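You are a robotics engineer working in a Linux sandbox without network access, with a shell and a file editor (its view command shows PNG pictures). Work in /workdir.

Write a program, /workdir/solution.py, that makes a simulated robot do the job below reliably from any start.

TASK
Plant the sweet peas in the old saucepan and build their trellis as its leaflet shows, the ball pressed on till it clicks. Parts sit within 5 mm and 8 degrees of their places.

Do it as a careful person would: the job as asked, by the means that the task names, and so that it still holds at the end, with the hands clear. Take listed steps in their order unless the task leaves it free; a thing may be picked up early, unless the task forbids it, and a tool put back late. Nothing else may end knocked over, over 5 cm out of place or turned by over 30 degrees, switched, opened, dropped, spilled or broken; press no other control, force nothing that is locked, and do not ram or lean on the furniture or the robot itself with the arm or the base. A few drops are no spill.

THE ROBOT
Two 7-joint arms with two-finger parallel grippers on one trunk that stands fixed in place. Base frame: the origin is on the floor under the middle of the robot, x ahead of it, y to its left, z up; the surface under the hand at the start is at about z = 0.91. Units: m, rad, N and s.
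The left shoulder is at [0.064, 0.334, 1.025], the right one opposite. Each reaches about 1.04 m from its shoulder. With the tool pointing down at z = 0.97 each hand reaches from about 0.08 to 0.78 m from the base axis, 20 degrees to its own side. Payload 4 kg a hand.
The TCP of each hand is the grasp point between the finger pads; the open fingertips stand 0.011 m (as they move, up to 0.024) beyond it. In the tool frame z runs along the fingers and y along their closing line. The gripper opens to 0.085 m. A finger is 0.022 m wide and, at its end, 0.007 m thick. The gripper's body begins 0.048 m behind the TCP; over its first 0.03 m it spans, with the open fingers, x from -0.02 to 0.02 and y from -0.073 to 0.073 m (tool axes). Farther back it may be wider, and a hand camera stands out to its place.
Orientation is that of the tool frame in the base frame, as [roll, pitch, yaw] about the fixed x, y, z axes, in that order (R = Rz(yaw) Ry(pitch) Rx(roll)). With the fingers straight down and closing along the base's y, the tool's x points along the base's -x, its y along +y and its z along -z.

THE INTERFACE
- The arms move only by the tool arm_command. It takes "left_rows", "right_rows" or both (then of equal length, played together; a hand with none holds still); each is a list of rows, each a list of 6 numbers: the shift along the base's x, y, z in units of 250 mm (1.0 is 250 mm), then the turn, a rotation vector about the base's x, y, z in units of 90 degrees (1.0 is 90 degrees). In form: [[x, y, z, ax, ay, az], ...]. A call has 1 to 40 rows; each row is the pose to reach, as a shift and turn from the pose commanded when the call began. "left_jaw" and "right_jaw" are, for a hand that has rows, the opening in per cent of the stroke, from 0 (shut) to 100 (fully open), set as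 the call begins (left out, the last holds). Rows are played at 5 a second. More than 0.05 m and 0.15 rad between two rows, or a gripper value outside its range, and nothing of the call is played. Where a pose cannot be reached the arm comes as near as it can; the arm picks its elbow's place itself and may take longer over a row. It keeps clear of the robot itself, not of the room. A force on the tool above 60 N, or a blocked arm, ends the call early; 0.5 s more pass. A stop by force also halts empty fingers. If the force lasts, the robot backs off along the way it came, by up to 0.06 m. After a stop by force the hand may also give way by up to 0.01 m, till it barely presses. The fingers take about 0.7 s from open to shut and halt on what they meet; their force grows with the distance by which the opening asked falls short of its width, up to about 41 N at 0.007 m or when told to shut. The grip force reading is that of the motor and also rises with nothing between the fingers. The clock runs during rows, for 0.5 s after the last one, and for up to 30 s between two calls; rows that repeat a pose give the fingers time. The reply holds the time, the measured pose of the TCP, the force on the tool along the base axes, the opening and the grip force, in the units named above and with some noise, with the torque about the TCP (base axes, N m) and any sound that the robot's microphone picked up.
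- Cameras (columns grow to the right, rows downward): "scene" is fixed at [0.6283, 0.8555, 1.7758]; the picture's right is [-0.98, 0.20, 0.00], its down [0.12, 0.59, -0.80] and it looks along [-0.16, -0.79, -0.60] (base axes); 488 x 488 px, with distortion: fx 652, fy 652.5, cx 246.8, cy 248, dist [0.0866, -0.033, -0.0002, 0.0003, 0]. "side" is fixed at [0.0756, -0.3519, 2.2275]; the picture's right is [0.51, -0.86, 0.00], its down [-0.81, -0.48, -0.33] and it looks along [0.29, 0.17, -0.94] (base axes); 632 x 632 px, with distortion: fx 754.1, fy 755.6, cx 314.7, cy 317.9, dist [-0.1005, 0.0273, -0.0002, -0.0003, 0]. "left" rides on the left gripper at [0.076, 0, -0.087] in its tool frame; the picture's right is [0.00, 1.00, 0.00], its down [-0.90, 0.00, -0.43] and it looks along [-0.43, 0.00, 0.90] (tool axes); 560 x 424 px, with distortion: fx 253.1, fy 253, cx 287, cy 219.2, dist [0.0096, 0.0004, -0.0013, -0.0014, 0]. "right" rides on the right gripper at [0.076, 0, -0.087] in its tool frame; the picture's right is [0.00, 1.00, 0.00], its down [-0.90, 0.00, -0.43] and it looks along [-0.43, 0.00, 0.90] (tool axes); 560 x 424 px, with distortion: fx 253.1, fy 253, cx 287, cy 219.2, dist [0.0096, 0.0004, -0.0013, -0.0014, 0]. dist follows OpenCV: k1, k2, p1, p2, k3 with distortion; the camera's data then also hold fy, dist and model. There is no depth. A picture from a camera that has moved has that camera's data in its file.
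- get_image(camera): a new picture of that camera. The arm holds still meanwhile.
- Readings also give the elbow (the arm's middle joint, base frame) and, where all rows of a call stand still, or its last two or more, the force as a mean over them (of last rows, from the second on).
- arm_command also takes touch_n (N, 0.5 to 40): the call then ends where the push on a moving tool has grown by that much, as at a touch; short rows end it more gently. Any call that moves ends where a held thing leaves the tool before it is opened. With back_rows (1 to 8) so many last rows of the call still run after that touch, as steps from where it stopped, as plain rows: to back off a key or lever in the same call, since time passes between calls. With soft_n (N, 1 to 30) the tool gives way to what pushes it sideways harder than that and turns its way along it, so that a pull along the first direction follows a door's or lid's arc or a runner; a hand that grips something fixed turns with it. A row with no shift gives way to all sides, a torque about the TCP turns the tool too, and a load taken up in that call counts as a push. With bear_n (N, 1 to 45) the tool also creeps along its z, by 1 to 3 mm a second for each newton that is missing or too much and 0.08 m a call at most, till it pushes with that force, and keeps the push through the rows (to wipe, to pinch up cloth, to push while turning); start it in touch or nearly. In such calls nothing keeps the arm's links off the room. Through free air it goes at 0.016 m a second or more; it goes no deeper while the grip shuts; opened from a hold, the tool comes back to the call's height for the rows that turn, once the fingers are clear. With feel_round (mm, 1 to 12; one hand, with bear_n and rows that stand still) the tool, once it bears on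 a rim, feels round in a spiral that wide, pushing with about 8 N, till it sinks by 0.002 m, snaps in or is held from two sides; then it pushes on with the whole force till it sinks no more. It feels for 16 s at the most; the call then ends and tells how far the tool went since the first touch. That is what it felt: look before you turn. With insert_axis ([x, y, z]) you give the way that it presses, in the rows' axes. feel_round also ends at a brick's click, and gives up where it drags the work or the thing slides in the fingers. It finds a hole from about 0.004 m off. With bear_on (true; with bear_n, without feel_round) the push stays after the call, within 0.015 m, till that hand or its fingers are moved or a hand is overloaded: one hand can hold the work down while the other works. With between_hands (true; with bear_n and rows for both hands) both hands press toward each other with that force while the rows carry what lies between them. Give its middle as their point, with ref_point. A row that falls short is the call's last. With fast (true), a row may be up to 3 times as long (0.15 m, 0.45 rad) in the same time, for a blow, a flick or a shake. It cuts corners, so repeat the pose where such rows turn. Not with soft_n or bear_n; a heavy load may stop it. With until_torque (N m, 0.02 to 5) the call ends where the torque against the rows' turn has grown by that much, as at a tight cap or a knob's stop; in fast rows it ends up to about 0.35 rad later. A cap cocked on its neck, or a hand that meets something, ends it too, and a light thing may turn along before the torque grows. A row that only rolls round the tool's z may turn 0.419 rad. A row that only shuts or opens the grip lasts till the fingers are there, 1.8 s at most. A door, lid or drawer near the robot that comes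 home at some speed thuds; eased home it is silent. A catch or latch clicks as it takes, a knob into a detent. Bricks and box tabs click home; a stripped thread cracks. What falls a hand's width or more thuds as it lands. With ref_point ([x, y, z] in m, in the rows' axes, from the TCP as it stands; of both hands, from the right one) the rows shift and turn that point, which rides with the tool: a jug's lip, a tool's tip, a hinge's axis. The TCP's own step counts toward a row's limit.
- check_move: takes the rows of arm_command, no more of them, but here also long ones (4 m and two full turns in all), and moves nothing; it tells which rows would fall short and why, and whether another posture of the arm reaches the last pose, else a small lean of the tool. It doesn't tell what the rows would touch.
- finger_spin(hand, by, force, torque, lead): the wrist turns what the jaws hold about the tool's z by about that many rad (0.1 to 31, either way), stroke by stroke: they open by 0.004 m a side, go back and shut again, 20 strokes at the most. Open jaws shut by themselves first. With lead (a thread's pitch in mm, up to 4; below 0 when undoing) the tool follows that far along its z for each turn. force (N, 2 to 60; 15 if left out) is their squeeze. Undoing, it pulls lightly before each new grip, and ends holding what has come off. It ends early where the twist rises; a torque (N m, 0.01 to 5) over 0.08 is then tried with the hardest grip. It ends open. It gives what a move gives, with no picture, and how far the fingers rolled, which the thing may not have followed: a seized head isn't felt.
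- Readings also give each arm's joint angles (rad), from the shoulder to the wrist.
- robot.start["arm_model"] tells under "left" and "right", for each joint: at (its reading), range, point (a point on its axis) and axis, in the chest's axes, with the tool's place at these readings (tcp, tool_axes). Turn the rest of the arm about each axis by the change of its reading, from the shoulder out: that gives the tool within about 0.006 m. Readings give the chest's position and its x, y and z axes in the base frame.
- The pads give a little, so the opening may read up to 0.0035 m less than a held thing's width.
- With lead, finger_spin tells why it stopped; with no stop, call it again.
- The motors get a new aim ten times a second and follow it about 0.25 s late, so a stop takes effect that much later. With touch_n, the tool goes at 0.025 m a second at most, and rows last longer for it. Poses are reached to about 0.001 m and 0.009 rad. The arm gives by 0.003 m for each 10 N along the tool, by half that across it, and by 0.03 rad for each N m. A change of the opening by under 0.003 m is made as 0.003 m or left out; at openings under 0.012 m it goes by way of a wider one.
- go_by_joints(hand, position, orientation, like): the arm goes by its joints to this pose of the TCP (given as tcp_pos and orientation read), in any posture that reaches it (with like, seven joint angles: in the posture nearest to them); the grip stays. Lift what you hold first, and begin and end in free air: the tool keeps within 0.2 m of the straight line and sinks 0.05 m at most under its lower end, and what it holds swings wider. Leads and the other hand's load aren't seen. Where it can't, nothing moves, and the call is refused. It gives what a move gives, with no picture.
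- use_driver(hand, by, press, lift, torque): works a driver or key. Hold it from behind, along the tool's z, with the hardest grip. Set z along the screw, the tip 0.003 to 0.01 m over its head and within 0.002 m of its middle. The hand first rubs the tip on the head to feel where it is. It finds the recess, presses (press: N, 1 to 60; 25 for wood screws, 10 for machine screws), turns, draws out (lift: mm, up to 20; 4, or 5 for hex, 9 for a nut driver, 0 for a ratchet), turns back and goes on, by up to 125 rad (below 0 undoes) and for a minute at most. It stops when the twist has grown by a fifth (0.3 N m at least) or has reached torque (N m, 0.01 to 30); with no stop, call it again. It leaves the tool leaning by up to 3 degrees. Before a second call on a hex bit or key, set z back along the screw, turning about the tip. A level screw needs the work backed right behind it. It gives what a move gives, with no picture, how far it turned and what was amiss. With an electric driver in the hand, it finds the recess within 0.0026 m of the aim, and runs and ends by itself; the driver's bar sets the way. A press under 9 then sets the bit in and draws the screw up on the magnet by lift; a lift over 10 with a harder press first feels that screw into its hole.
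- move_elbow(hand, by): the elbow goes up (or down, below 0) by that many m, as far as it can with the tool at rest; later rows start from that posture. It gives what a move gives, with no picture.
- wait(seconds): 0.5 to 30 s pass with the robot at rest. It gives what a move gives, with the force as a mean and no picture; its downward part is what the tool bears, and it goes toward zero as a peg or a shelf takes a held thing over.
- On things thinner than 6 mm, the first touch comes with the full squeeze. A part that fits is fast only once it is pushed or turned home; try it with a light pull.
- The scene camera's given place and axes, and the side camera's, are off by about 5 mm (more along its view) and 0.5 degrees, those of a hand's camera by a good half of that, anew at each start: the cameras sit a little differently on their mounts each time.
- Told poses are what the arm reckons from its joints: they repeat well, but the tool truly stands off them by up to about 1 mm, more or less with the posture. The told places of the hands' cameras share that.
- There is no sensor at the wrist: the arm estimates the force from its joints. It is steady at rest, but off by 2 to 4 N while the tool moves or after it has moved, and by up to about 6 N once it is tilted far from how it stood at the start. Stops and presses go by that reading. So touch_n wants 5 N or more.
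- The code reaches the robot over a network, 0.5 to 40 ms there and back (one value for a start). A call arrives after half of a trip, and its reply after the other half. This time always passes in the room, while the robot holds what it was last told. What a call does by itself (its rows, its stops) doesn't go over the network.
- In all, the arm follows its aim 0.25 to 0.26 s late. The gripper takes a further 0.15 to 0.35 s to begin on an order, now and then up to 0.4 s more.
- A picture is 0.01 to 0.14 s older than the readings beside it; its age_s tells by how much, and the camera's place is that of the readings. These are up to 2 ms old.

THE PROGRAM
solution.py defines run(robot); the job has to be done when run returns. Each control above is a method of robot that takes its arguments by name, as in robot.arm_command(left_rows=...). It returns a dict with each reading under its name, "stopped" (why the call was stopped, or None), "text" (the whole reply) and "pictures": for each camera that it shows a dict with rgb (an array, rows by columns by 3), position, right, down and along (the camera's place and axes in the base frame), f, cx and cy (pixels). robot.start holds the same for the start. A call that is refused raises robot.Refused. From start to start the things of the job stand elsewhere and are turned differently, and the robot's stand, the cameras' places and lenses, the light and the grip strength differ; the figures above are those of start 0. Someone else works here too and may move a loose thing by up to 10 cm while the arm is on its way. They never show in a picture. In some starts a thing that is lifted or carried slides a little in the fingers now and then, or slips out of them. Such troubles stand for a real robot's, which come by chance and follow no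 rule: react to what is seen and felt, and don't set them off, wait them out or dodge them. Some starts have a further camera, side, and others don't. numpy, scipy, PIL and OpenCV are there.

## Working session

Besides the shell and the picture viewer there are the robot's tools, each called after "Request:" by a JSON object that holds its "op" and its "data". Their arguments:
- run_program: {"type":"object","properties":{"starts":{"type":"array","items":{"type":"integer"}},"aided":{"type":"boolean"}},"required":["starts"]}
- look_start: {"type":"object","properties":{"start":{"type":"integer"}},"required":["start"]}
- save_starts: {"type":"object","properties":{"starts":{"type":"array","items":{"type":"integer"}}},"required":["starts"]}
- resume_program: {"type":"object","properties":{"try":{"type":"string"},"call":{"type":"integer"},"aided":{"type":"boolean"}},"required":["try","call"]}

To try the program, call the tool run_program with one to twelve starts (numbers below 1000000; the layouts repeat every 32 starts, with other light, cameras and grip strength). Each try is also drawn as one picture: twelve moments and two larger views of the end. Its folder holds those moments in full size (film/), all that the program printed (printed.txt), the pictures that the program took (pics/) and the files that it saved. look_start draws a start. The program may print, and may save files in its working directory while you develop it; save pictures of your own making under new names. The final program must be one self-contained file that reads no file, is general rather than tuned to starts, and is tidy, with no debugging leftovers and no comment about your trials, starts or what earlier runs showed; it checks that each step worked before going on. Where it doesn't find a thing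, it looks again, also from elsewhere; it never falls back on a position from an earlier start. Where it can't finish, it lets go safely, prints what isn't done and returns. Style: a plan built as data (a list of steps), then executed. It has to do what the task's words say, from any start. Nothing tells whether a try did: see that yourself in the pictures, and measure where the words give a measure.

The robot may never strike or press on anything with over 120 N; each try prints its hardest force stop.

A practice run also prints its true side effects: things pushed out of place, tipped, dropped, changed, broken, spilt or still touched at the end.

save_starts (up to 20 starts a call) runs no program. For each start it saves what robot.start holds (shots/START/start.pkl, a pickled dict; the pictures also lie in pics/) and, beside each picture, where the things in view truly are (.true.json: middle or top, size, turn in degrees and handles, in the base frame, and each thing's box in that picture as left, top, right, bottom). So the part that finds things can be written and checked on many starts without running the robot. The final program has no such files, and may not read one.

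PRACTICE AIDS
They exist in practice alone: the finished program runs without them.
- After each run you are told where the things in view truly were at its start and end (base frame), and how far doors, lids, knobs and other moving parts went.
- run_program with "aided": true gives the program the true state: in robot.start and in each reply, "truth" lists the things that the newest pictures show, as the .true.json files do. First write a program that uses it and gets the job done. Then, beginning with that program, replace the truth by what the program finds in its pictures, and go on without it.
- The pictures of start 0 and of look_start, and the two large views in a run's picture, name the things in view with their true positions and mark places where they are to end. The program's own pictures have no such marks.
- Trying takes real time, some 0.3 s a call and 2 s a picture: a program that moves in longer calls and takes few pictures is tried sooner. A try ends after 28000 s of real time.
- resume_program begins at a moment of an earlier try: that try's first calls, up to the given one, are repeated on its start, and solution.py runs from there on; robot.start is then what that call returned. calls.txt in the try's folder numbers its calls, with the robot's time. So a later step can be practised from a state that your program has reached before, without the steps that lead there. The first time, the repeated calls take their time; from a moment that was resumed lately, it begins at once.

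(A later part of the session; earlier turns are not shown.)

```bash
cd /workdir; cat src/h_eyes.py
```

```text
# ---------------------------------------------------------------- finding things

TOP = ((0.2, 0.75), (-0.68, 0.3))        # the part of the table that is searched
# hand, the middle of what it looks at, and the camera's azimuth and elevation as seen from there
SURVEY = [("left", (0.45, 0.0), 170, 70), ("right", (0.45, -0.38), 170, 70),
          ("left", (0.58, -0.15), 90, 70), ("right", (0.58, -0.38), 110, 70),
          ("left", (0.36, -0.2), 90, 55), ("right", (0.4, -0.45), 130, 70),
          ("left", (0.55, -0.35), 70, 55), ("left", (0.5, 0.1), 120, 70)]
# the directions from which each camera looks at the pan to learn how it sits
CALIBRATION = {"left": [(180, 70), (120, 40), (75, 55), (200, 40)],
               "right": [(180, 70), (200, 40), (255, 55), (150, 45)]}
# how a fallen label lies when one end rests on a hoop
PROPPED = [lying(0.0022 + 0.047 * np.radians(abs(lean)), 0.047, 90 + lean) for lean in (-14, -10, -7, 7, 10, 14)]


def near_to(azimuth, elevation):
    """A dislike of camera directions that grows with their distance from this one."""
    return lambda a, e: (abs((a - azimuth + 180) % 360 - 180) * np.cos(np.radians(elevation)) + abs(e - elevation)) / 10


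def nearer_hand(frame):
    return HANDS[bool(frame[1, 3] < -0.12)]


def around(frame, reach):
    return [(max(low, middle - reach), min(high, middle + reach)) for middle, (low, high) in zip(frame[:2, 3], TOP)]


def in_fingers(shape, frame, pads):
    """A guess for a part between two pads. A label held by its edges shows little of its turn, so that is kept."""
    if shape is LABEL and abs(pads[:3, 1] @ frame[:3, 0]) < 0.9:
        return Guess(shape, frame, (0.004, 0.002, 0.004, 0.03, 0.08, 0.0005), pose(pads[:3, 3], frame[:3, :3]))
    return Guess(shape, frame, (0.004, 0.001, 0.004, 0.02, 0.08, 0.04), pads)


class Eyes:
    """Keeps the places of the things up to date."""

    def __init__(self, mover, room):
        self.mover, self.room = mover, room
        self.pan, self.rack = room.things[:2]

    def heed(self, views, *but):
        for view in views:
            view.heed([thing for thing in self.room.things
                       if thing.frame is not None and (thing not in but or thing.shape is PAN)])

    @staticmethod
    def resting(thing, frame, doubt=0.01):
        """A guess for a thing that rests on something level."""
        leaning = {CANE: 0.02, LABEL: 0.01, BALL: 0.15}.get(thing.shape, 0.002)
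        turning = 0.03 if thing.shape is LABEL and frame[2, 2] > 0.9 else 0.3
        looks = TOPPLED_SEEDLING if thing.shape is SEEDLING and frame[2, 2] < 0.9 else thing.looks
        return Guess(looks, frame, (doubt, doubt, 0.0001, leaning, leaning, turning))

    def find(self, thing, views, area, fallen=False, ignore=(), least_score=0.25):
        """Search an area for a thing; tells whether it was found."""
        self.heed(views, thing, *ignore)
        if thing.shape is LABEL:       # the white borders of the table look much like it
            xs = self.room.back - np.array([[TABLE_DEPTH - 0.02, TABLE_DEPTH - 0.05], [0.05, 0.02]])
            area = np.clip(area[0], *xs), np.maximum(area[1], self.room.wall + np.array([0.02, 0.05]))
        mark = np.vstack([corners for _, corners in thing.looks.pieces]).mean(0)
        twins = [place(t.frame, mark) for t in self.room.things
                 if t.shape is thing.shape and t is not thing and t.frame is not None]
        guesses = []
        for rest in thing.rests[:None if fallen else 1]:
            upright = rest[2, 2] > 0.9
            yaws = range(-60, 60, 5) if upright and thing.period in (120, 360) else \
                [0] if upright and not thing.period else range(0, 180 if upright else 360, 10)
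            for score, frame in search(self.resting(thing, rest).shape, [rest], yaws, views, area):
                guess = self.resting(thing, frame)
                if score > least_score:
                    fit([guess], views)
                    taken = any(np.linalg.norm((place(guess.frame, mark) - twin)[:2]) < 0.025 for twin in twins)
                    if guess.quality > 0.5 and not taken:
                        guesses.append((score * guess.share, guess.frame))
        if guesses:
            thing.frame = max(guesses, key=lambda guess: guess[0])[1]
            self.find_turn(thing, views, 0)
        return bool(guesses)

    @staticmethod
    def writing_lead(frame, views):
        """How much more writing (dark between light margins) the upper half of a lying label bears than the lower."""
        heights = np.linspace(0.007, LABEL_LENGTH - 0.007, 40)
        lead, total = 0, 1
        for view in views:
            facing = unit(place(inverse(frame), view.frame[:3, 3]))[0]
            face = [[(0.0022 * np.sign(facing), y, z) for z in heights] for y in (-0.0055, 0.0055, -0.0015, 0.0015)]
            uv, depth = view.project(place(frame, face))
            white, shown = sample(view.colour("white"), uv), view.shows(uv, depth).min(0)
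            weights = shown * shown[::-1] * (0.2 * facing / depth.mean()) ** 2
            lead += (weights * (white[:2] - white[2:]).sum(0)) @ np.sign(heights - LABEL_LENGTH / 2)
            total += weights.sum() / 2
        return lead / total

    def find_turn(self, thing, views, margin):
        """Some things look much alike in other turns, so try those too; a new one has to win by a margin."""
        def take_best(frames, reaches, lead):
            guesses = [self.resting(thing, frame) for frame in [thing.frame] + frames]
            for guess in guesses:
                fit([guess], views, reaches)
            thing.frame = max(guesses, key=lambda guess: guess.share + lead * (guess is guesses[0])).frame

        if thing.shape in (BLUE_HOOP, WHITE_HOOP, BALL):
            centre = pose(place(thing.frame, BALL_NECK * Z * (thing.shape is BALL)))
            take_best([centre @ turn(Z, a) @ inverse(centre) @ thing.frame
                       for a in np.linspace(0, thing.period or 360, 16, endpoint=False)[1:]], FINE, margin)
        if thing.shape is LABEL and thing.frame[2, 2] < 0.5:
            thing.period = 180         # once it has fallen, there is no telling its front from its back
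            centre = pose((*place(thing.frame, LABEL.middle)[:2], 0)) @ turn(Z, heading(thing.frame[:3, 2]))
            for rests, lead in ((thing.rests[1:], margin), (PROPPED, 0.08)):
                take_best([centre @ pose(slide * X) @ rest
                           for rest, slide in product(rests, np.linspace(-0.02, 0.02, 5))], COARSE, lead)
            if self.writing_lead(thing.frame, views) < -margin:
                thing.frame = thing.frame @ pose(LABEL_LENGTH * Z) @ turn(X, 180)

    @staticmethod
    def find_in_fingers(shape, pads, frame, views):
        """The best guess for a held part, which may have slid between the pads and turned about its own axis."""
        def merit(guess):
            """The farther a guess is from where the part was, the better it has to fit."""
            return guess.share - min(1.5 * shape.moves(frame, guess.frame), 0.15) - 0.01 * (guess is not still)

        def best_of(so_far, frames):
            guesses = [in_fingers(shape, candidate, pads) for candidate in frames]
            for guess in guesses:
                fit([guess], views)
            return max([so_far] + [guess for guess in guesses if guess.quality > 0.45], key=merit)

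        still = in_fingers(shape, frame, pads)
        fit([still], views, FINE)
        best = best_of(still, [shifted(frame, -depth * Z) for depth in (0, 0.006, 0.012, 0.018, 0.024)])
        if shape is not SEEDLING:
            best = best_of(best, search_fingers(shape, pads, frame, views))
        if shape in (BLUE_HOOP, WHITE_HOOP, LABEL):
            turned = best_of(best, [best.frame @ turn(Z, degrees) for degrees in range(-30, 31, 6) if degrees])
            if shape is not LABEL or turned.share > best.share + 0.12:
                best = turned
        return best

    def find_racked(self, thing, views, fallen):
        """Find a cane or the label in the rack; tells whether it is there."""
        if self.rack.frame is None or thing.shape not in (CANE, LABEL):
            return False
        self.heed(views, thing)
        self.rack.frame = self.rack.frame @ turn(Z, 180 * (self.rack.frame[0, 0] < 0))
        free = [slot for slot in RACK_SLOTS if all(t.slot is not slot for t in self.room.things)]
        guesses = [self.resting(thing, self.rack.frame @ slot, 0.004) for slot in free]
        for guess in guesses:
            fit([guess], views)
        best = max(range(len(free)), key=lambda k: guesses[k].share)     # one view along the row would fit any slot
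        if guesses[best].share > (0.45 if fallen else 0.1 if len(free) == 1 else 0.3):
            thing.frame, thing.slot = guesses[best].frame, free[best]
        return thing.slot is not None

    def confirm(self, thing, views, doubt=0.01):
        """Refine a thing's place if it is still about where it was. What stands in the rack counts as one thing."""
        racked = [t for t in self.room.things if t.slot is not None]
        if thing in racked or (thing is self.rack and racked):
            self.heed(views, *racked)
            shape = Shape(pieces_of((t.shape, t.slot) for t in racked))
            doubts = (doubt, doubt, 0.0001, 0.003, 0.003, 10 * doubt)
            guess = Guess(shape, self.rack.frame, doubts, pose(thing.frame[:3, 3]))
            thing = self.rack
        else:
            self.heed(views, thing)
            guess = self.resting(thing, thing.frame, doubt)
        fit([guess], views)
        if guess.quality > 0.4:
            self.move(thing, guess.frame)
            self.find_turn(thing, views, 0.08)
        return guess.quality > 0.4

    def move(self, thing, frame):
        """Note a thing's new place; what stands in it goes along."""
        for part in self.room.things:
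            if thing is self.rack and part.slot is not None:
                part.frame = frame @ part.slot
            if thing is self.pan and part.placed:
                part.frame = frame @ inverse(thing.frame) @ part.frame
        thing.frame = frame

    def look_round(self, things, views=(), least=0, fallen=False):
        """Look from one place after another till all these things are found."""
        views = list(views)
        for count, (hand, target, azimuth, elevation) in enumerate(SURVEY, 1):
            views += self.mover.watch(hand, (*target, TABLE + 0.05), 0.4, near_to(azimuth, elevation), self.room.things)
            if views and count >= least and all([self.spot(thing, views, TOP, fallen) for thing in things]):
                return views
            missing = [thing for thing in things if thing.frame is None]
            if self.rack in things and any(thing.shape in (CANE, LABEL) for thing in missing):
                for thing in things:
                    if thing.shape in (RACK, CANE, LABEL):
                        thing.frame = thing.slot = None
        raise Trouble("not found: " + ", ".join(thing.name for thing in missing))

    def look_at(self, frame, distance, ignore, elevation=70):
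        """A view of the table at this place, if a free hand can get there."""
        direction = near_to(170, elevation) if elevation > 60 else near_to(90, elevation)
        return self.mover.watch(nearer_hand(frame), (*frame[:2, 3], TABLE + 0.04), distance, direction, ignore)

    def spot(self, thing, views, area, fallen):
        """Whether a thing's place is known, or can be told from these views."""
        if thing.frame is not None or self.find_racked(thing, views, fallen):
            return True
        if thing.shape is LABEL:
            return fallen and self.find_fallen_label(thing, views, area)
        return self.find(thing, views, area, fallen)

    def find_fallen_label(self, label, views, area):
        """Streaks in the table can look like it, so a close look at a face has to agree; that joins the views."""
        def agree(some):
            guess = self.resting(label, label.frame)
            fit([guess], some)
            return guess.share > 0.5 or sum(guess.count) < 40

        for _ in range(3):
            if not self.find(label, views, area, fallen=True) or not agree(views):
                break
            flat = abs(label.frame[2, 0]) > 0.9
            sides = [near_to(heading(way * label.frame[:3, int(flat)]), 55 if flat else 30) for way in (1, -1)]
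            close = self.mover.watch(nearer_hand(label.frame), place(label.frame, LABEL.middle), 0.22,
                                     lambda a, e: min(side(a, e) for side in sides), [label])
            views += close
            self.heed(views, label)
            self.find_turn(label, views, 0)
            if agree(close):
                return True
        label.frame = None
        return False

    def find_again(self, thing, views, fallen=False):
        """Find a thing that is not where it was: near there first, then anywhere."""
        lost = [thing]
        if thing.slot is not None:
            lost = [self.rack] + [t for t in self.room.things if t.slot is not None]
        elif thing.shape is LABEL:     # all views have to agree on it, so none from while it may have been moving
            views, fallen = [], True
        stood = lost[0].frame
        for hand in HANDS:
            if np.linalg.norm((self.mover.tool(hand) - stood)[:2, 3]) < 0.3:
                self.mover.rise(hand, TABLE + max(t.shape.high[2] for t in lost) + 0.08)
        views = views + self.look_at(stood, 0.36, lost)
        if fallen:
            views += self.look_at(stood, 0.3, lost, 40)
        for t in lost:
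            t.frame = t.slot = None
        if not all([self.spot(t, views, around(stood, 0.15), fallen) for t in lost]):
            views = self.look_round(lost, views, fallen=True)
        self.confirm(thing, views)

    def check_pan(self, hand):
        """Find the pan again with this hand's camera, as one thing with what stands in it."""
        pan, planted, views = self.pan, [thing for thing in self.room.things if thing.placed], []
        pieces = pieces_of((t.shape, inverse(pan.frame) @ t.frame) for t in planted if t.shape is not SEEDLING)
        whole = Thing(pan.name, Shape(pan.looks.pieces + pieces), pan.period, pan.rests)
        for azimuth in (90, 170, 130):
            views += self.mover.watch(hand, place(pan.frame, whole.shape.middle), 0.32,
                                      near_to(SIDES[hand] * azimuth, 50), planted)
            if len(views) > 1 and self.find(whole, views, around(pan.frame, 0.13), ignore=planted, least_score=0):
                return self.move(pan, whole.frame)
        raise Trouble("the saucepan is not found again")

    def find_at(self, part, frames):
        """Find a part close to one of these poses, if need be with a look from elsewhere; tells whether it is there."""
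        views = [self.mover.view(hand) for hand in HANDS]
        for azimuth in (150, 210, None):
            self.heed(views, part)
            guesses = [Guess(part.looks, frame, (0.003, 0.003, 0.004, 0.04, 0.04, 0.02)) for frame in frames]
            for guess in guesses:
                fit([guess], views)
            best = max(guesses, key=lambda guess: guess.share + 0.05 * (guess is guesses[0]))
            agreed = sorted(best.shares)[-2] > 0.25 if azimuth else best.share > 0.3    # one view may show a twin
            if best.quality > 0.45 and agreed:
                part.frame = best.frame
                return True
            if azimuth:
                views += self.mover.watch(HANDS[azimuth > 180], place(frames[0], part.shape.middle), 0.26,
                                          near_to(azimuth, 40), [part])
        return False

    def find_missing(self, but):
        missing = [thing for thing in self.room.things if thing.frame is None and thing is not but]
        if missing:
            self.look_round(missing, fallen=True)

    def survey(self):
        """Find everything from above, then learn from close looks at the pan how the cameras sit."""
        mover, room = self.mover, self.room
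        views = [mover.view(hand) for hand in HANDS]
        with suppress(Trouble):
            room.measure(views)
        for hand in HANDS:
            mover.rise_clear(hand)
        views = self.look_round(room.things, views, least=2)
        room.floor = TABLE
        for hand, directions in CALIBRATION.items():
            for direction in directions:
                views += mover.watch(hand, place(self.pan.frame, FERRULES), 0.24, near_to(*direction))
        sharp = [thing for thing in room.things if thing.shape in (PAN, BLUE_HOOP, WHITE_HOOP, DOME)]
        self.heed(views, *sharp)
        mover.mounts = fit([self.resting(thing, thing.frame) for thing in sharp], views, calibrate=True)
        for view in views:
            view.frame = view.told @ mover.mounts[view.hand]
        room.measure(views)
        ball = next(thing for thing in room.things if thing.shape is BALL)
        views += self.look_at(ball.frame, 0.25, [ball])
        for thing in room.things:
            if thing.slot is None:
                self.confirm(thing, views)
```

```bash
cd /workdir; cat src/c_vision.py src/e_room.py
```

```text
# ---------------------------------------------------------------- seeing

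# colour: (hue, half width of the hues, least saturation)
HUES = {"brown": (28, 13, 0.15), "wood": (28, 7, 0.33), "straw": (55, 20, 0.2), "brass": (46, 8, 0.32),
        "yellow": (51, 15, 0.4), "green": (108, 30, 0.24), "blue": (217, 20, 0.26)}


def ramp(value, middle, width):
    return np.clip((value - middle) / width + 0.5, 0, 1)


def sample(image, uv, outside=0):
    uv = np.asarray(uv, np.float32)
    return cv2.remap(image, uv[..., 0], uv[..., 1], cv2.INTER_LINEAR, borderValue=outside)


def camera_pose(picture):
    axes = np.array([picture["right"], picture["down"], picture["along"]], float).T
    return pose(picture["position"], Rotation.from_matrix(axes).as_matrix())


class View:
    """One picture, with its camera's pose and the part of it that the robot does not cover."""

    def __init__(self, picture, hand, correction, spheres):
        self.hand = hand
        self.told = camera_pose(picture)
        self.frame = self.told @ correction
        self.focal = np.array([picture["f"], picture.get("fy", picture["f"])])
        self.centre = np.array([picture["cx"], picture["cy"]])
        self.dist = np.asarray(picture.get("dist", np.zeros(5)), float)
        image = cv2.GaussianBlur(np.asarray(picture["rgb"], np.float32), (0, 0), 0.7)
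        usable = image[(image.min(2) > 25) & (image.max(2) < 245)]
        self.image = image / np.median(usable / usable.mean(1, keepdims=True), 0)
        self.hsv = cv2.cvtColor(self.image / 255, cv2.COLOR_RGB2HSV)
        self.maps = {}
        self.free = self.uncovered(spheres)
        self.depth = np.full(self.free.shape, 9.0, np.float32)

    def rays(self, uv):
        """Directions of these pixels in the base frame."""
        lens = np.array([[self.focal[0], 0, self.centre[0]], [0, self.focal[1], self.centre[1]], [0, 0, 1]])
        flat = cv2.undistortPoints(np.reshape(uv, (-1, 1, 2)).astype(float), lens, self.dist)[:, 0]
        return unit(np.c_[flat, np.ones(len(flat))]) @ self.frame[:3, :3].T

    def uncovered(self, spheres):
        height, width = self.image.shape[:2]
        grid = np.stack(np.meshgrid(np.arange(1.5, width, 4), np.arange(1.5, height, 4)), -1)
        towards = spheres[:, :3] - self.frame[:3, 3]
        distance, radius = np.linalg.norm(towards, axis=1), spheres[:, 3] + 0.001
        apart = distance > radius + 0.005
        limit = np.sqrt(distance[apart] ** 2 - radius[apart] ** 2)
        hidden = (self.rays(grid).astype(np.float32) @ towards[apart].T.astype(np.float32) > limit).any(1)
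        free = cv2.resize(np.float32(~hidden).reshape(grid.shape[:2]), (width, height))
        return cv2.erode(np.float32(free > 0.5), np.ones((7, 7)), borderValue=0)

    def project(self, points, frame=None):
        local = place(inverse(self.frame if frame is None else frame), points)
        depth = local[..., 2]
        x, y = np.clip(local[..., :2] / np.maximum(depth, 0.01)[..., None], -2, 2).T
        k1, k2, p1, p2, k3 = self.dist
        r2 = x * x + y * y
        scale = 1 + r2 * (k1 + r2 * (k2 + r2 * k3))
        bent = np.array([x * scale + 2 * p1 * x * y + p2 * (r2 + 2 * x * x),
                         y * scale + p1 * (r2 + 2 * y * y) + 2 * p2 * x * y]).T
        return np.where(depth[..., None] > 0.01, bent * self.focal + self.centre, -999.0), depth

    def colour(self, name):
        """How much each pixel looks like this colour; white and black count relative to their neighbours."""
        if name not in self.maps:
            hue, saturation, value = self.hsv.transpose(2, 0, 1)
            if name == "white":
                result = np.log(self.image.min(2) + 12) / 1.1
            elif name == "black":
                result = -np.log(self.image.mean(2) + 6) / 0.9
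            else:
                middle, width, least = HUES[name]
                off = np.abs((hue - middle + 180) % 360 - 180)
                result = ramp(width, off, 0.7 * width) * ramp(saturation, least, 0.2) * ramp(value, 0.06, 0.05)
            self.maps[name] = result.astype(np.float32)
        return self.maps[name]

    def heed(self, things):
        """Note how far off these things are at each pixel, for they hide what lies behind them."""
        height, width = np.array(self.free.shape) // 3 + 1
        nearest = np.full((height, width), 9.0, np.float32)
        for thing in things:
            uv, depth = self.project(place(thing.frame, thing.shape.cloud))
            u, v = np.floor(uv / 3).astype(int).T
            inside = (u >= 0) & (u < width) & (v >= 0) & (v < height)
            np.minimum.at(nearest, (v[inside], u[inside]), depth[inside])
        self.depth = cv2.resize(cv2.erode(nearest, np.ones((3, 3))), None, fx=3, fy=3, interpolation=cv2.INTER_NEAREST)

    def shows(self, uv, depth):
        return sample(self.free, uv) * (sample(self.depth, uv) > np.asarray(depth) - 0.012)


def outline(shape, frame, view, camera):
    """Points on a shape's outline in a view (in the shape's frame), their outward normals and colours."""
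    covered = np.zeros(view.free.shape, np.uint8)
    points, normals, colours = [np.zeros((0, 3))], [np.zeros((0, 2))], []
    for colour, corners in shape.pieces:
        uv, depth = view.project(place(frame, corners), camera)
        if depth.min() < 0.02:
            continue
        hull = cv2.convexHull(uv.astype(np.float32), returnPoints=False)[:, 0]
        after = np.roll(hull, -1)
        sides = uv[after] - uv[hull]
        lengths = np.linalg.norm(sides, axis=1) + 1e-9
        marks = np.arange(1.0, lengths.sum(), 2.0)
        side = np.searchsorted(np.cumsum(lengths), marks)
        share = ((np.cumsum(lengths)[side] - marks) / lengths[side])[:, None]
        points.append(corners[hull[side]] * share + corners[after[side]] * (1 - share))
        normals.append(sides[side, ::-1] * (1, -1) / lengths[side, None])
        colours += [colour] * len(side)
        cv2.fillConvexPoly(covered, np.round(uv[hull] * 16).astype(np.int32), 255, shift=4)
    points, normals, colours = np.vstack(points), np.vstack(normals), np.array(colours)
    if len(points):
        uv, depth = view.project(place(frame, points), camera)
        keep = (sample(covered, [uv + 2.2 * normals])[0] < 40) & (view.shows([uv], [depth])[0] > 0.9)
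        points, normals, colours = points[keep], normals[keep], colours[keep]
    return points, normals, colours


def edges(view, uv, normals, colours, reach):
    """How far along each normal (pixels) the colour really ends, and how clearly."""
    offsets = np.arange(-reach - 2.5, reach + 2.6, 0.5)
    lines = uv[:, None] + offsets[:, None] * normals[:, None]
    likeness = np.zeros(lines.shape[:2], np.float32)
    for name in set(colours):
        likeness[colours == name] = sample(view.colour(name), lines[colours == name])
    inside = (likeness[:, :-10] + likeness[:, 2:-8]) / 2
    beyond = (likeness[:, 10:] + likeness[:, 8:-2]) / 2
    free = sample(view.free, lines)
    step = np.clip(inside - beyond, 0, 1) * np.minimum(free[:, :-10], free[:, 10:])
    pixels = sample(view.image, lines)
    slope = np.linalg.norm(pixels[:, 4:] - pixels[:, :-4], axis=2)
    before, at, behind = slope[:, 2:-4], slope[:, 3:-3], slope[:, 4:-2]
    peak = (at >= before) & (at > behind)
    score = step * peak * np.sqrt(at) * np.exp(-0.5 * (offsets[5:-5] / reach) ** 2)
    best = np.arange(len(uv)), score.argmax(1)
    bend = np.minimum(before[best] + behind[best] - 2 * at[best], -1e-6)
    found = offsets[5:-5][best[1]] + 0.25 * (before[best] - behind[best]) / bend
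    return found, np.where(score[best] > 0, ramp(step[best], 0.25, 0.3), 0)


@dataclass
class Guess:
    """Where a shape is thought to be, how sure that is (shift and turn in a pivot's axes), and how well it fits."""
    shape: Shape
    frame: np.ndarray
    doubt: tuple
    pivot: np.ndarray = None
    match: list = field(default_factory=list)
    count: list = field(default_factory=list)

    @property
    def shares(self):
        """The share of the outline that each view confirms."""
        return [m / max(c, 30) for m, c in zip(self.match, self.count)]

    @property
    def quality(self):
        return max(self.shares, default=0.0)

    @property
    def share(self):
        """The share of the outline that all views together confirm."""
        return sum(self.match) / (sum(self.count) + 20)


POSTURE_DOUBT = (0.0006, 0.0006, 0.0006, 0.002, 0.002, 0.002)
MOUNT_DOUBT = (0.004, 0.004, 0.004, 0.008, 0.008, 0.008)
COARSE, FINE = (10, 6, 4, 2.5, 2.5), (4, 4, 2.5)       # how far off (pixels) an edge is looked for, round by round


def fit(guesses, views, reaches=COARSE, calibrate=False):
    """Move the guesses till their outlines lie on the pictures' edges. Returns the cameras' mount corrections."""
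    first_view, first_mount = 6 * len(guesses), 6 * (len(guesses) + len(views))
    first_blur = first_mount + 6 * len(HANDS)
    doubt = np.concatenate([g.doubt for g in guesses] + [POSTURE_DOUBT] * len(views)
                           + [np.multiply(MOUNT_DOUBT, 1 if calibrate else 1e-3)] * len(HANDS)
                           + [[0.3] * (len(guesses) * len(views))])
    state = np.zeros(len(doubt))
    starts = [g.frame for g in guesses]
    pivots = [pose(g.frame[:3, 3]) if g.pivot is None else g.pivot for g in guesses]

    def camera(j):
        mount = first_mount + 6 * HANDS.index(views[j].hand)
        own = first_view + 6 * j
        return views[j].frame @ twist(state[mount:mount + 6] + state[own:own + 6]), own, mount

    for reach in reaches:
        marks = []
        for (i, guess), (j, view) in product(enumerate(guesses), enumerate(views)):
            points, normals, colours = outline(guess.shape, guess.frame, view, camera(j)[0])
            if len(points):
                uv = view.project(place(guess.frame, points), camera(j)[0])[0]
                found, clear = edges(view, uv, normals, colours, reach * guess.shape.rough ** 0.7 // 0.5 * 0.5)
                marks.append((i, j, points, normals, (uv * normals).sum(1) + found, clear))
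        for _ in range(4):
            normal, gradient = np.diag(doubt ** -2.0), -state / doubt ** 2
            for guess in guesses:
                guess.match, guess.count = [0.0] * len(views), [0] * len(views)
            for i, j, points, normals, wanted, clear in marks:
                guess, (frame, own, mount) = guesses[i], camera(j)
                blur = first_blur + i * len(views) + j
                world = place(guess.frame, points)
                local = place(inverse(frame), world)
                miss = wanted - (views[j].project(world, frame)[0] * normals).sum(1) - state[blur]
                pull = normals * views[j].focal / local[:, 2:]
                pull = np.c_[pull, -(pull * local[:, :2]).sum(1) / local[:, 2]]
                pivot = pivots[i] @ pose(state[6 * i:6 * i + 3])
                at_pivot = pull @ frame[:3, :3].T @ pivot[:3, :3]
                rows = np.zeros((len(points), len(state)))
                rows[:, 6 * i:6 * i + 6] = np.c_[at_pivot, np.cross(place(inverse(pivot), world), at_pivot)]
                rows[:, own:own + 6] = rows[:, mount:mount + 6] = -np.c_[pull, np.cross(local, pull)]
                rows[:, blur] = 1
                spread = 0.22 * reach * guess.shape.rough
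                weight = clear / (1 + (miss / spread) ** 2) ** 2 / (spread + 0.3) ** 2 / guess.shape.rough
                normal += rows.T @ (rows * weight[:, None])
                gradient += rows.T @ (weight * miss)
                guess.match[j] = float((clear * (np.abs(miss) < 1.2 * guess.shape.rough)).sum())
                guess.count[j] = len(points)
            state += np.linalg.solve(normal, gradient)
            for i, guess in enumerate(guesses):
                guess.frame = pivots[i] @ twist(state[6 * i:6 * i + 6]) @ inverse(pivots[i]) @ starts[i]
    return {hand: twist(state[first_mount + 6 * k:first_mount + 6 * k + 6]) for k, hand in enumerate(HANDS)}


def probes(shape, frame):
    """Points in a resting shape and just beside it, as (colour, point, weight)."""
    random = np.random.default_rng(1)
    cloud = place(frame, shape.cloud)
    around = cloud[random.integers(len(cloud), size=1500)] + [polar(0.009, a) for a in random.uniform(0, 360, 1500)]
    around = around[cKDTree(cloud[:, :2]).query(around[:, :2])[0] > 0.006]
    result = []
    for colour, pieces in shape.inner.items():
        inner = thin_out(place(frame, np.vstack(pieces)), 0.002)
        outer = around[cKDTree(inner).query(around)[0] < 0.017]
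        for points, sign in ((inner, 1), (outer, -1)):
            points = points[random.permutation(len(points))[:70]]
            result += [(colour, point, sign / len(points) / len(shape.inner)) for point in points]
    return result


def search(shape, rests, yaws, views, area, number=4):
    """The likeliest poses of a shape that rests in one of these ways, as (score, pose), the best first."""
    cell, layer = 0.003, 0.008
    (x0, x1), (y0, y1) = area
    xs, ys = np.arange(x0, x1, cell), np.arange(y0, y1, cell)
    reach = int(max(np.linalg.norm(place(rest, shape.sparse)[:, :2], axis=1).max() for rest in rests) / cell) + 8
    grid = np.stack(np.meshgrid(x0 + cell * np.arange(-reach, len(xs) + reach),
                                y0 + cell * np.arange(-reach, len(ys) + reach), indexing="ij"), -1)
    layers = {}

    def seen_at(colour, level):
        if (colour, level) not in layers:
            total, weight = 0, 0
            for view in views:
                uv, depth = view.project(np.dstack([grid, np.full(grid.shape[:2], level * layer)]))
                likeness = view.colour(colour)
                if colour not in HUES:
                    likeness = np.clip(1.5 * (likeness - cv2.GaussianBlur(likeness, (0, 0), 12)), 0, 0.8)
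                free = view.shows(uv, depth)
                total, weight = total + free * sample(likeness, uv), weight + free
            layers[colour, level] = total / np.maximum(weight + 0.3, 1)
        return layers[colour, level]

    best, choice = np.full((len(xs), len(ys)), -1.0), np.zeros((len(xs), len(ys)), int)
    frames = []
    for rest in rests:
        marks = probes(shape, rest)
        for yaw in yaws:
            score = np.zeros(best.shape, np.float32)
            points = place(turn(Z, yaw), [point for _, point, _ in marks])
            for (colour, _, weight), (x, y, z) in zip(marks, points):
                i, j = reach + round(x / cell), reach + round(y / cell)
                score += weight * seen_at(colour, round(z / layer))[i:i + len(xs), j:j + len(ys)]
            choice[score > best] = len(frames)
            best = np.maximum(best, score)
            frames.append(turn(Z, yaw) @ rest)
    found = []
    for _ in range(number):
        i, j = np.unravel_index(best.argmax(), best.shape)
        found.append((float(best[i, j]), shifted(frames[choice[i, j]], (xs[i], ys[j], 0))))
        best[max(i - 11, 0):i + 12, max(j - 11, 0):j + 12] = -1
    return found


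def search_fingers(shape, pads, frame, views, number=3):
    """The likeliest poses of a shape that may have slid or turned between two pads (y is their closing line)."""
    steps = np.arange(-0.024, 0.025, 0.003)
    slides = np.array(list(product(steps, [0], steps))) @ pads[:3, :3].T
    turned = [pads @ turn(Y, degrees) @ inverse(pads) @ frame for degrees in range(-90, 91, 3)]
    scores, seen = np.zeros((2, len(turned), len(slides)))
    for (k, candidate), view in product(enumerate(turned), views):
        points, normals, colours = (values[::4] for values in outline(shape, candidate, view, view.frame))
        for name in set(colours):
            uv = view.project(place(candidate, points[colours == name]) + slides[:, None])[0]
            inner, outer = uv - 3 * normals[colours == name], uv + 3 * normals[colours == name]
            free = sample(view.free, inner) * sample(view.free, outer)
            step = sample(view.colour(name), inner) - sample(view.colour(name), outer)
            scores[k] += (free * np.clip(step, 0, 0.7)).sum(1)
            seen[k] += free.sum(1)
    scores, found = scores / (seen + 15), []
    for _ in range(number):
        k, best = np.unravel_index(scores.argmax(), scores.shape)
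        found.append(shifted(turned[k], slides[best]))
        scores[max(k - 2, 0):k + 3, np.linalg.norm(slides - slides[best], axis=1) < 0.005] = -1
    return found


# ---------------------------------------------------------------- the room

FAR = 0.04                 # gaps wider than this count as this
TABLE_DEPTH = 0.415        # from the table's front edge to the leaflet
LEEWAYS = (0.0, 0.002, 0.004)
REAR = -0.25               # the arms stay ahead of this, where the robot keeps to the posture asked for
# the robot's mast, and a second one behind it so that no arm goes round its back
MAST = [(x, 0, z, 0.05, 0.02) for x, step in ((0, 0.06), (-0.16, 0.1)) for z in np.arange(0.8, 2.15, step)]


class Room:
    """What the arms have to keep off: the table, the wall, the leaflet's stand and the things."""

    def __init__(self):
        self.things = []
        self.floor = TABLE + CANE_LENGTH + 0.02      # cautious bounds, till the cameras have seen the table
        self.wall, self.back = -0.5, 0.62
        self.leeway = 0.0          # how much of the room to keep is given up where a part stands in a tight spot

    def measure(self, views):
        """Find where the dark table ends at the wall on the right and at the leaflet ahead."""
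        def border(points):
            bright = seen = 0
            for view in views:
                uv = view.project(points)[0]
                free = sample(view.free, uv)
                bright, seen = bright + free * sample(view.colour("white"), uv), seen + free
            profile = np.array([np.median(b[s > 0.5] / s[s > 0.5]) if s.max() > 0.5 else np.nan
                                for b, s in zip(bright, seen)])
            windows = np.lib.stride_tricks.sliding_window_view(profile, 32)
            rise = np.nan_to_num(np.median(windows[:, 16:], 1) - windows[:, :16].mean(1))
            if rise.max() < 0.3:
                raise Trouble("the table's edges are not in sight")
            first = np.argmax(rise > 0.9 * rise.max())
            window = np.nan_to_num(profile[first:first + 32], nan=np.nanmax(profile))
            steps = [window[k:k + 3].mean() - window[k - 3:k].mean() for k in range(12, 26)]
            return points[first + 11 + np.argmax(steps):, 0][:2].mean(0)

        ys, xs = np.meshgrid(np.arange(-0.35, -0.8, -0.002), np.arange(0.32, 0.6, 0.01), indexing="ij")
        self.wall = border(np.dstack([xs, ys, np.full(xs.shape, TABLE)]))[1]
        xs, ys = np.meshgrid(np.arange(0.5, 0.85, 0.002), np.arange(-0.25, 0.03, 0.01), indexing="ij")
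        self.back = border(np.dstack([xs, ys, np.full(xs.shape, TABLE)]))[0] - 0.004

    def gaps(self, spheres, ignore=()):
        """The room to spare for each sphere of each set."""
        centres, need = spheres[..., :3], spheres[..., 3] + spheres[..., 4] - self.leeway
        x, y, z = np.moveaxis(centres, -1, 0)
        leaflet = np.maximum((self.back + 0.55 * (z - TABLE) - x) * 0.87, self.wall + 0.22 - y)
        table = np.maximum(z - self.floor, 0.19 - x)
        bounds = np.minimum.reduce([table, leaflet, y - self.wall, self.back + 0.2 - x, x - REAR])
        gaps = np.minimum(bounds - need, FAR)
        low, high = (centres - need[..., None]).min((0, 1)), (centres + need[..., None]).max((0, 1))
        for thing in self.things:
            if thing in ignore or thing.frame is None:
                continue
            corners = place(thing.frame, block(thing.shape.low, thing.shape.high))
            first, last = corners.min(0) - FAR, corners.max(0) + FAR
            if (first < high).all() and (last > low).all():
                near = (z < last[2] + need) & (y > first[1] - need) & (y < last[1] + need) \
                    & (x > first[0] - need) & (x < last[0] + need)
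                if near.any():
                    distance = thing.shape.tree.query(place(inverse(thing.frame), centres[near]),
                                                      distance_upper_bound=FAR + need[near].max())[0]
                    gaps[near] = np.minimum(gaps[near], distance - need[near])
        return gaps

    def gap(self, spheres, ignore=()):
        return self.gaps(spheres, ignore).min(-1)

    def in_sight(self, eye, points, spheres, ignore=()):
        """Which points nothing hides from an eye: neither a thing nor these spheres."""
        length = np.linalg.norm(eye - points, axis=1)
        along = np.minimum(np.arange(0.016, 0.3, 0.005), length[:, None])
        rays = points[:, None] + along[..., None] * unit(eye - points)[:, None]
        clear = self.gap(np.dstack([rays, np.full((*along.shape, 2), (0.003, 0))]), ignore) > 0
        offsets = spheres[:, :3] - points[:, None]
        nearest = np.clip(np.einsum("nmk,nk->nm", offsets, unit(eye - points)), 0, length[:, None])
        passing = np.linalg.norm(offsets - nearest[..., None] * unit(eye - points)[:, None], axis=2)
        return clear & (passing > spheres[:, 3] + 0.002).all(1)


def apart(spheres, others):
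    """The least room to spare between each set of spheres and some other spheres."""
    others = np.asarray(others)
    distance = cdist(spheres[..., :3].reshape(-1, 3), others[:, :3]) - others[:, 3] - others[:, 4]
    return (distance.min(1).reshape(spheres.shape[:-1]) - spheres[..., 3] - spheres[..., 4]).min(-1)
```

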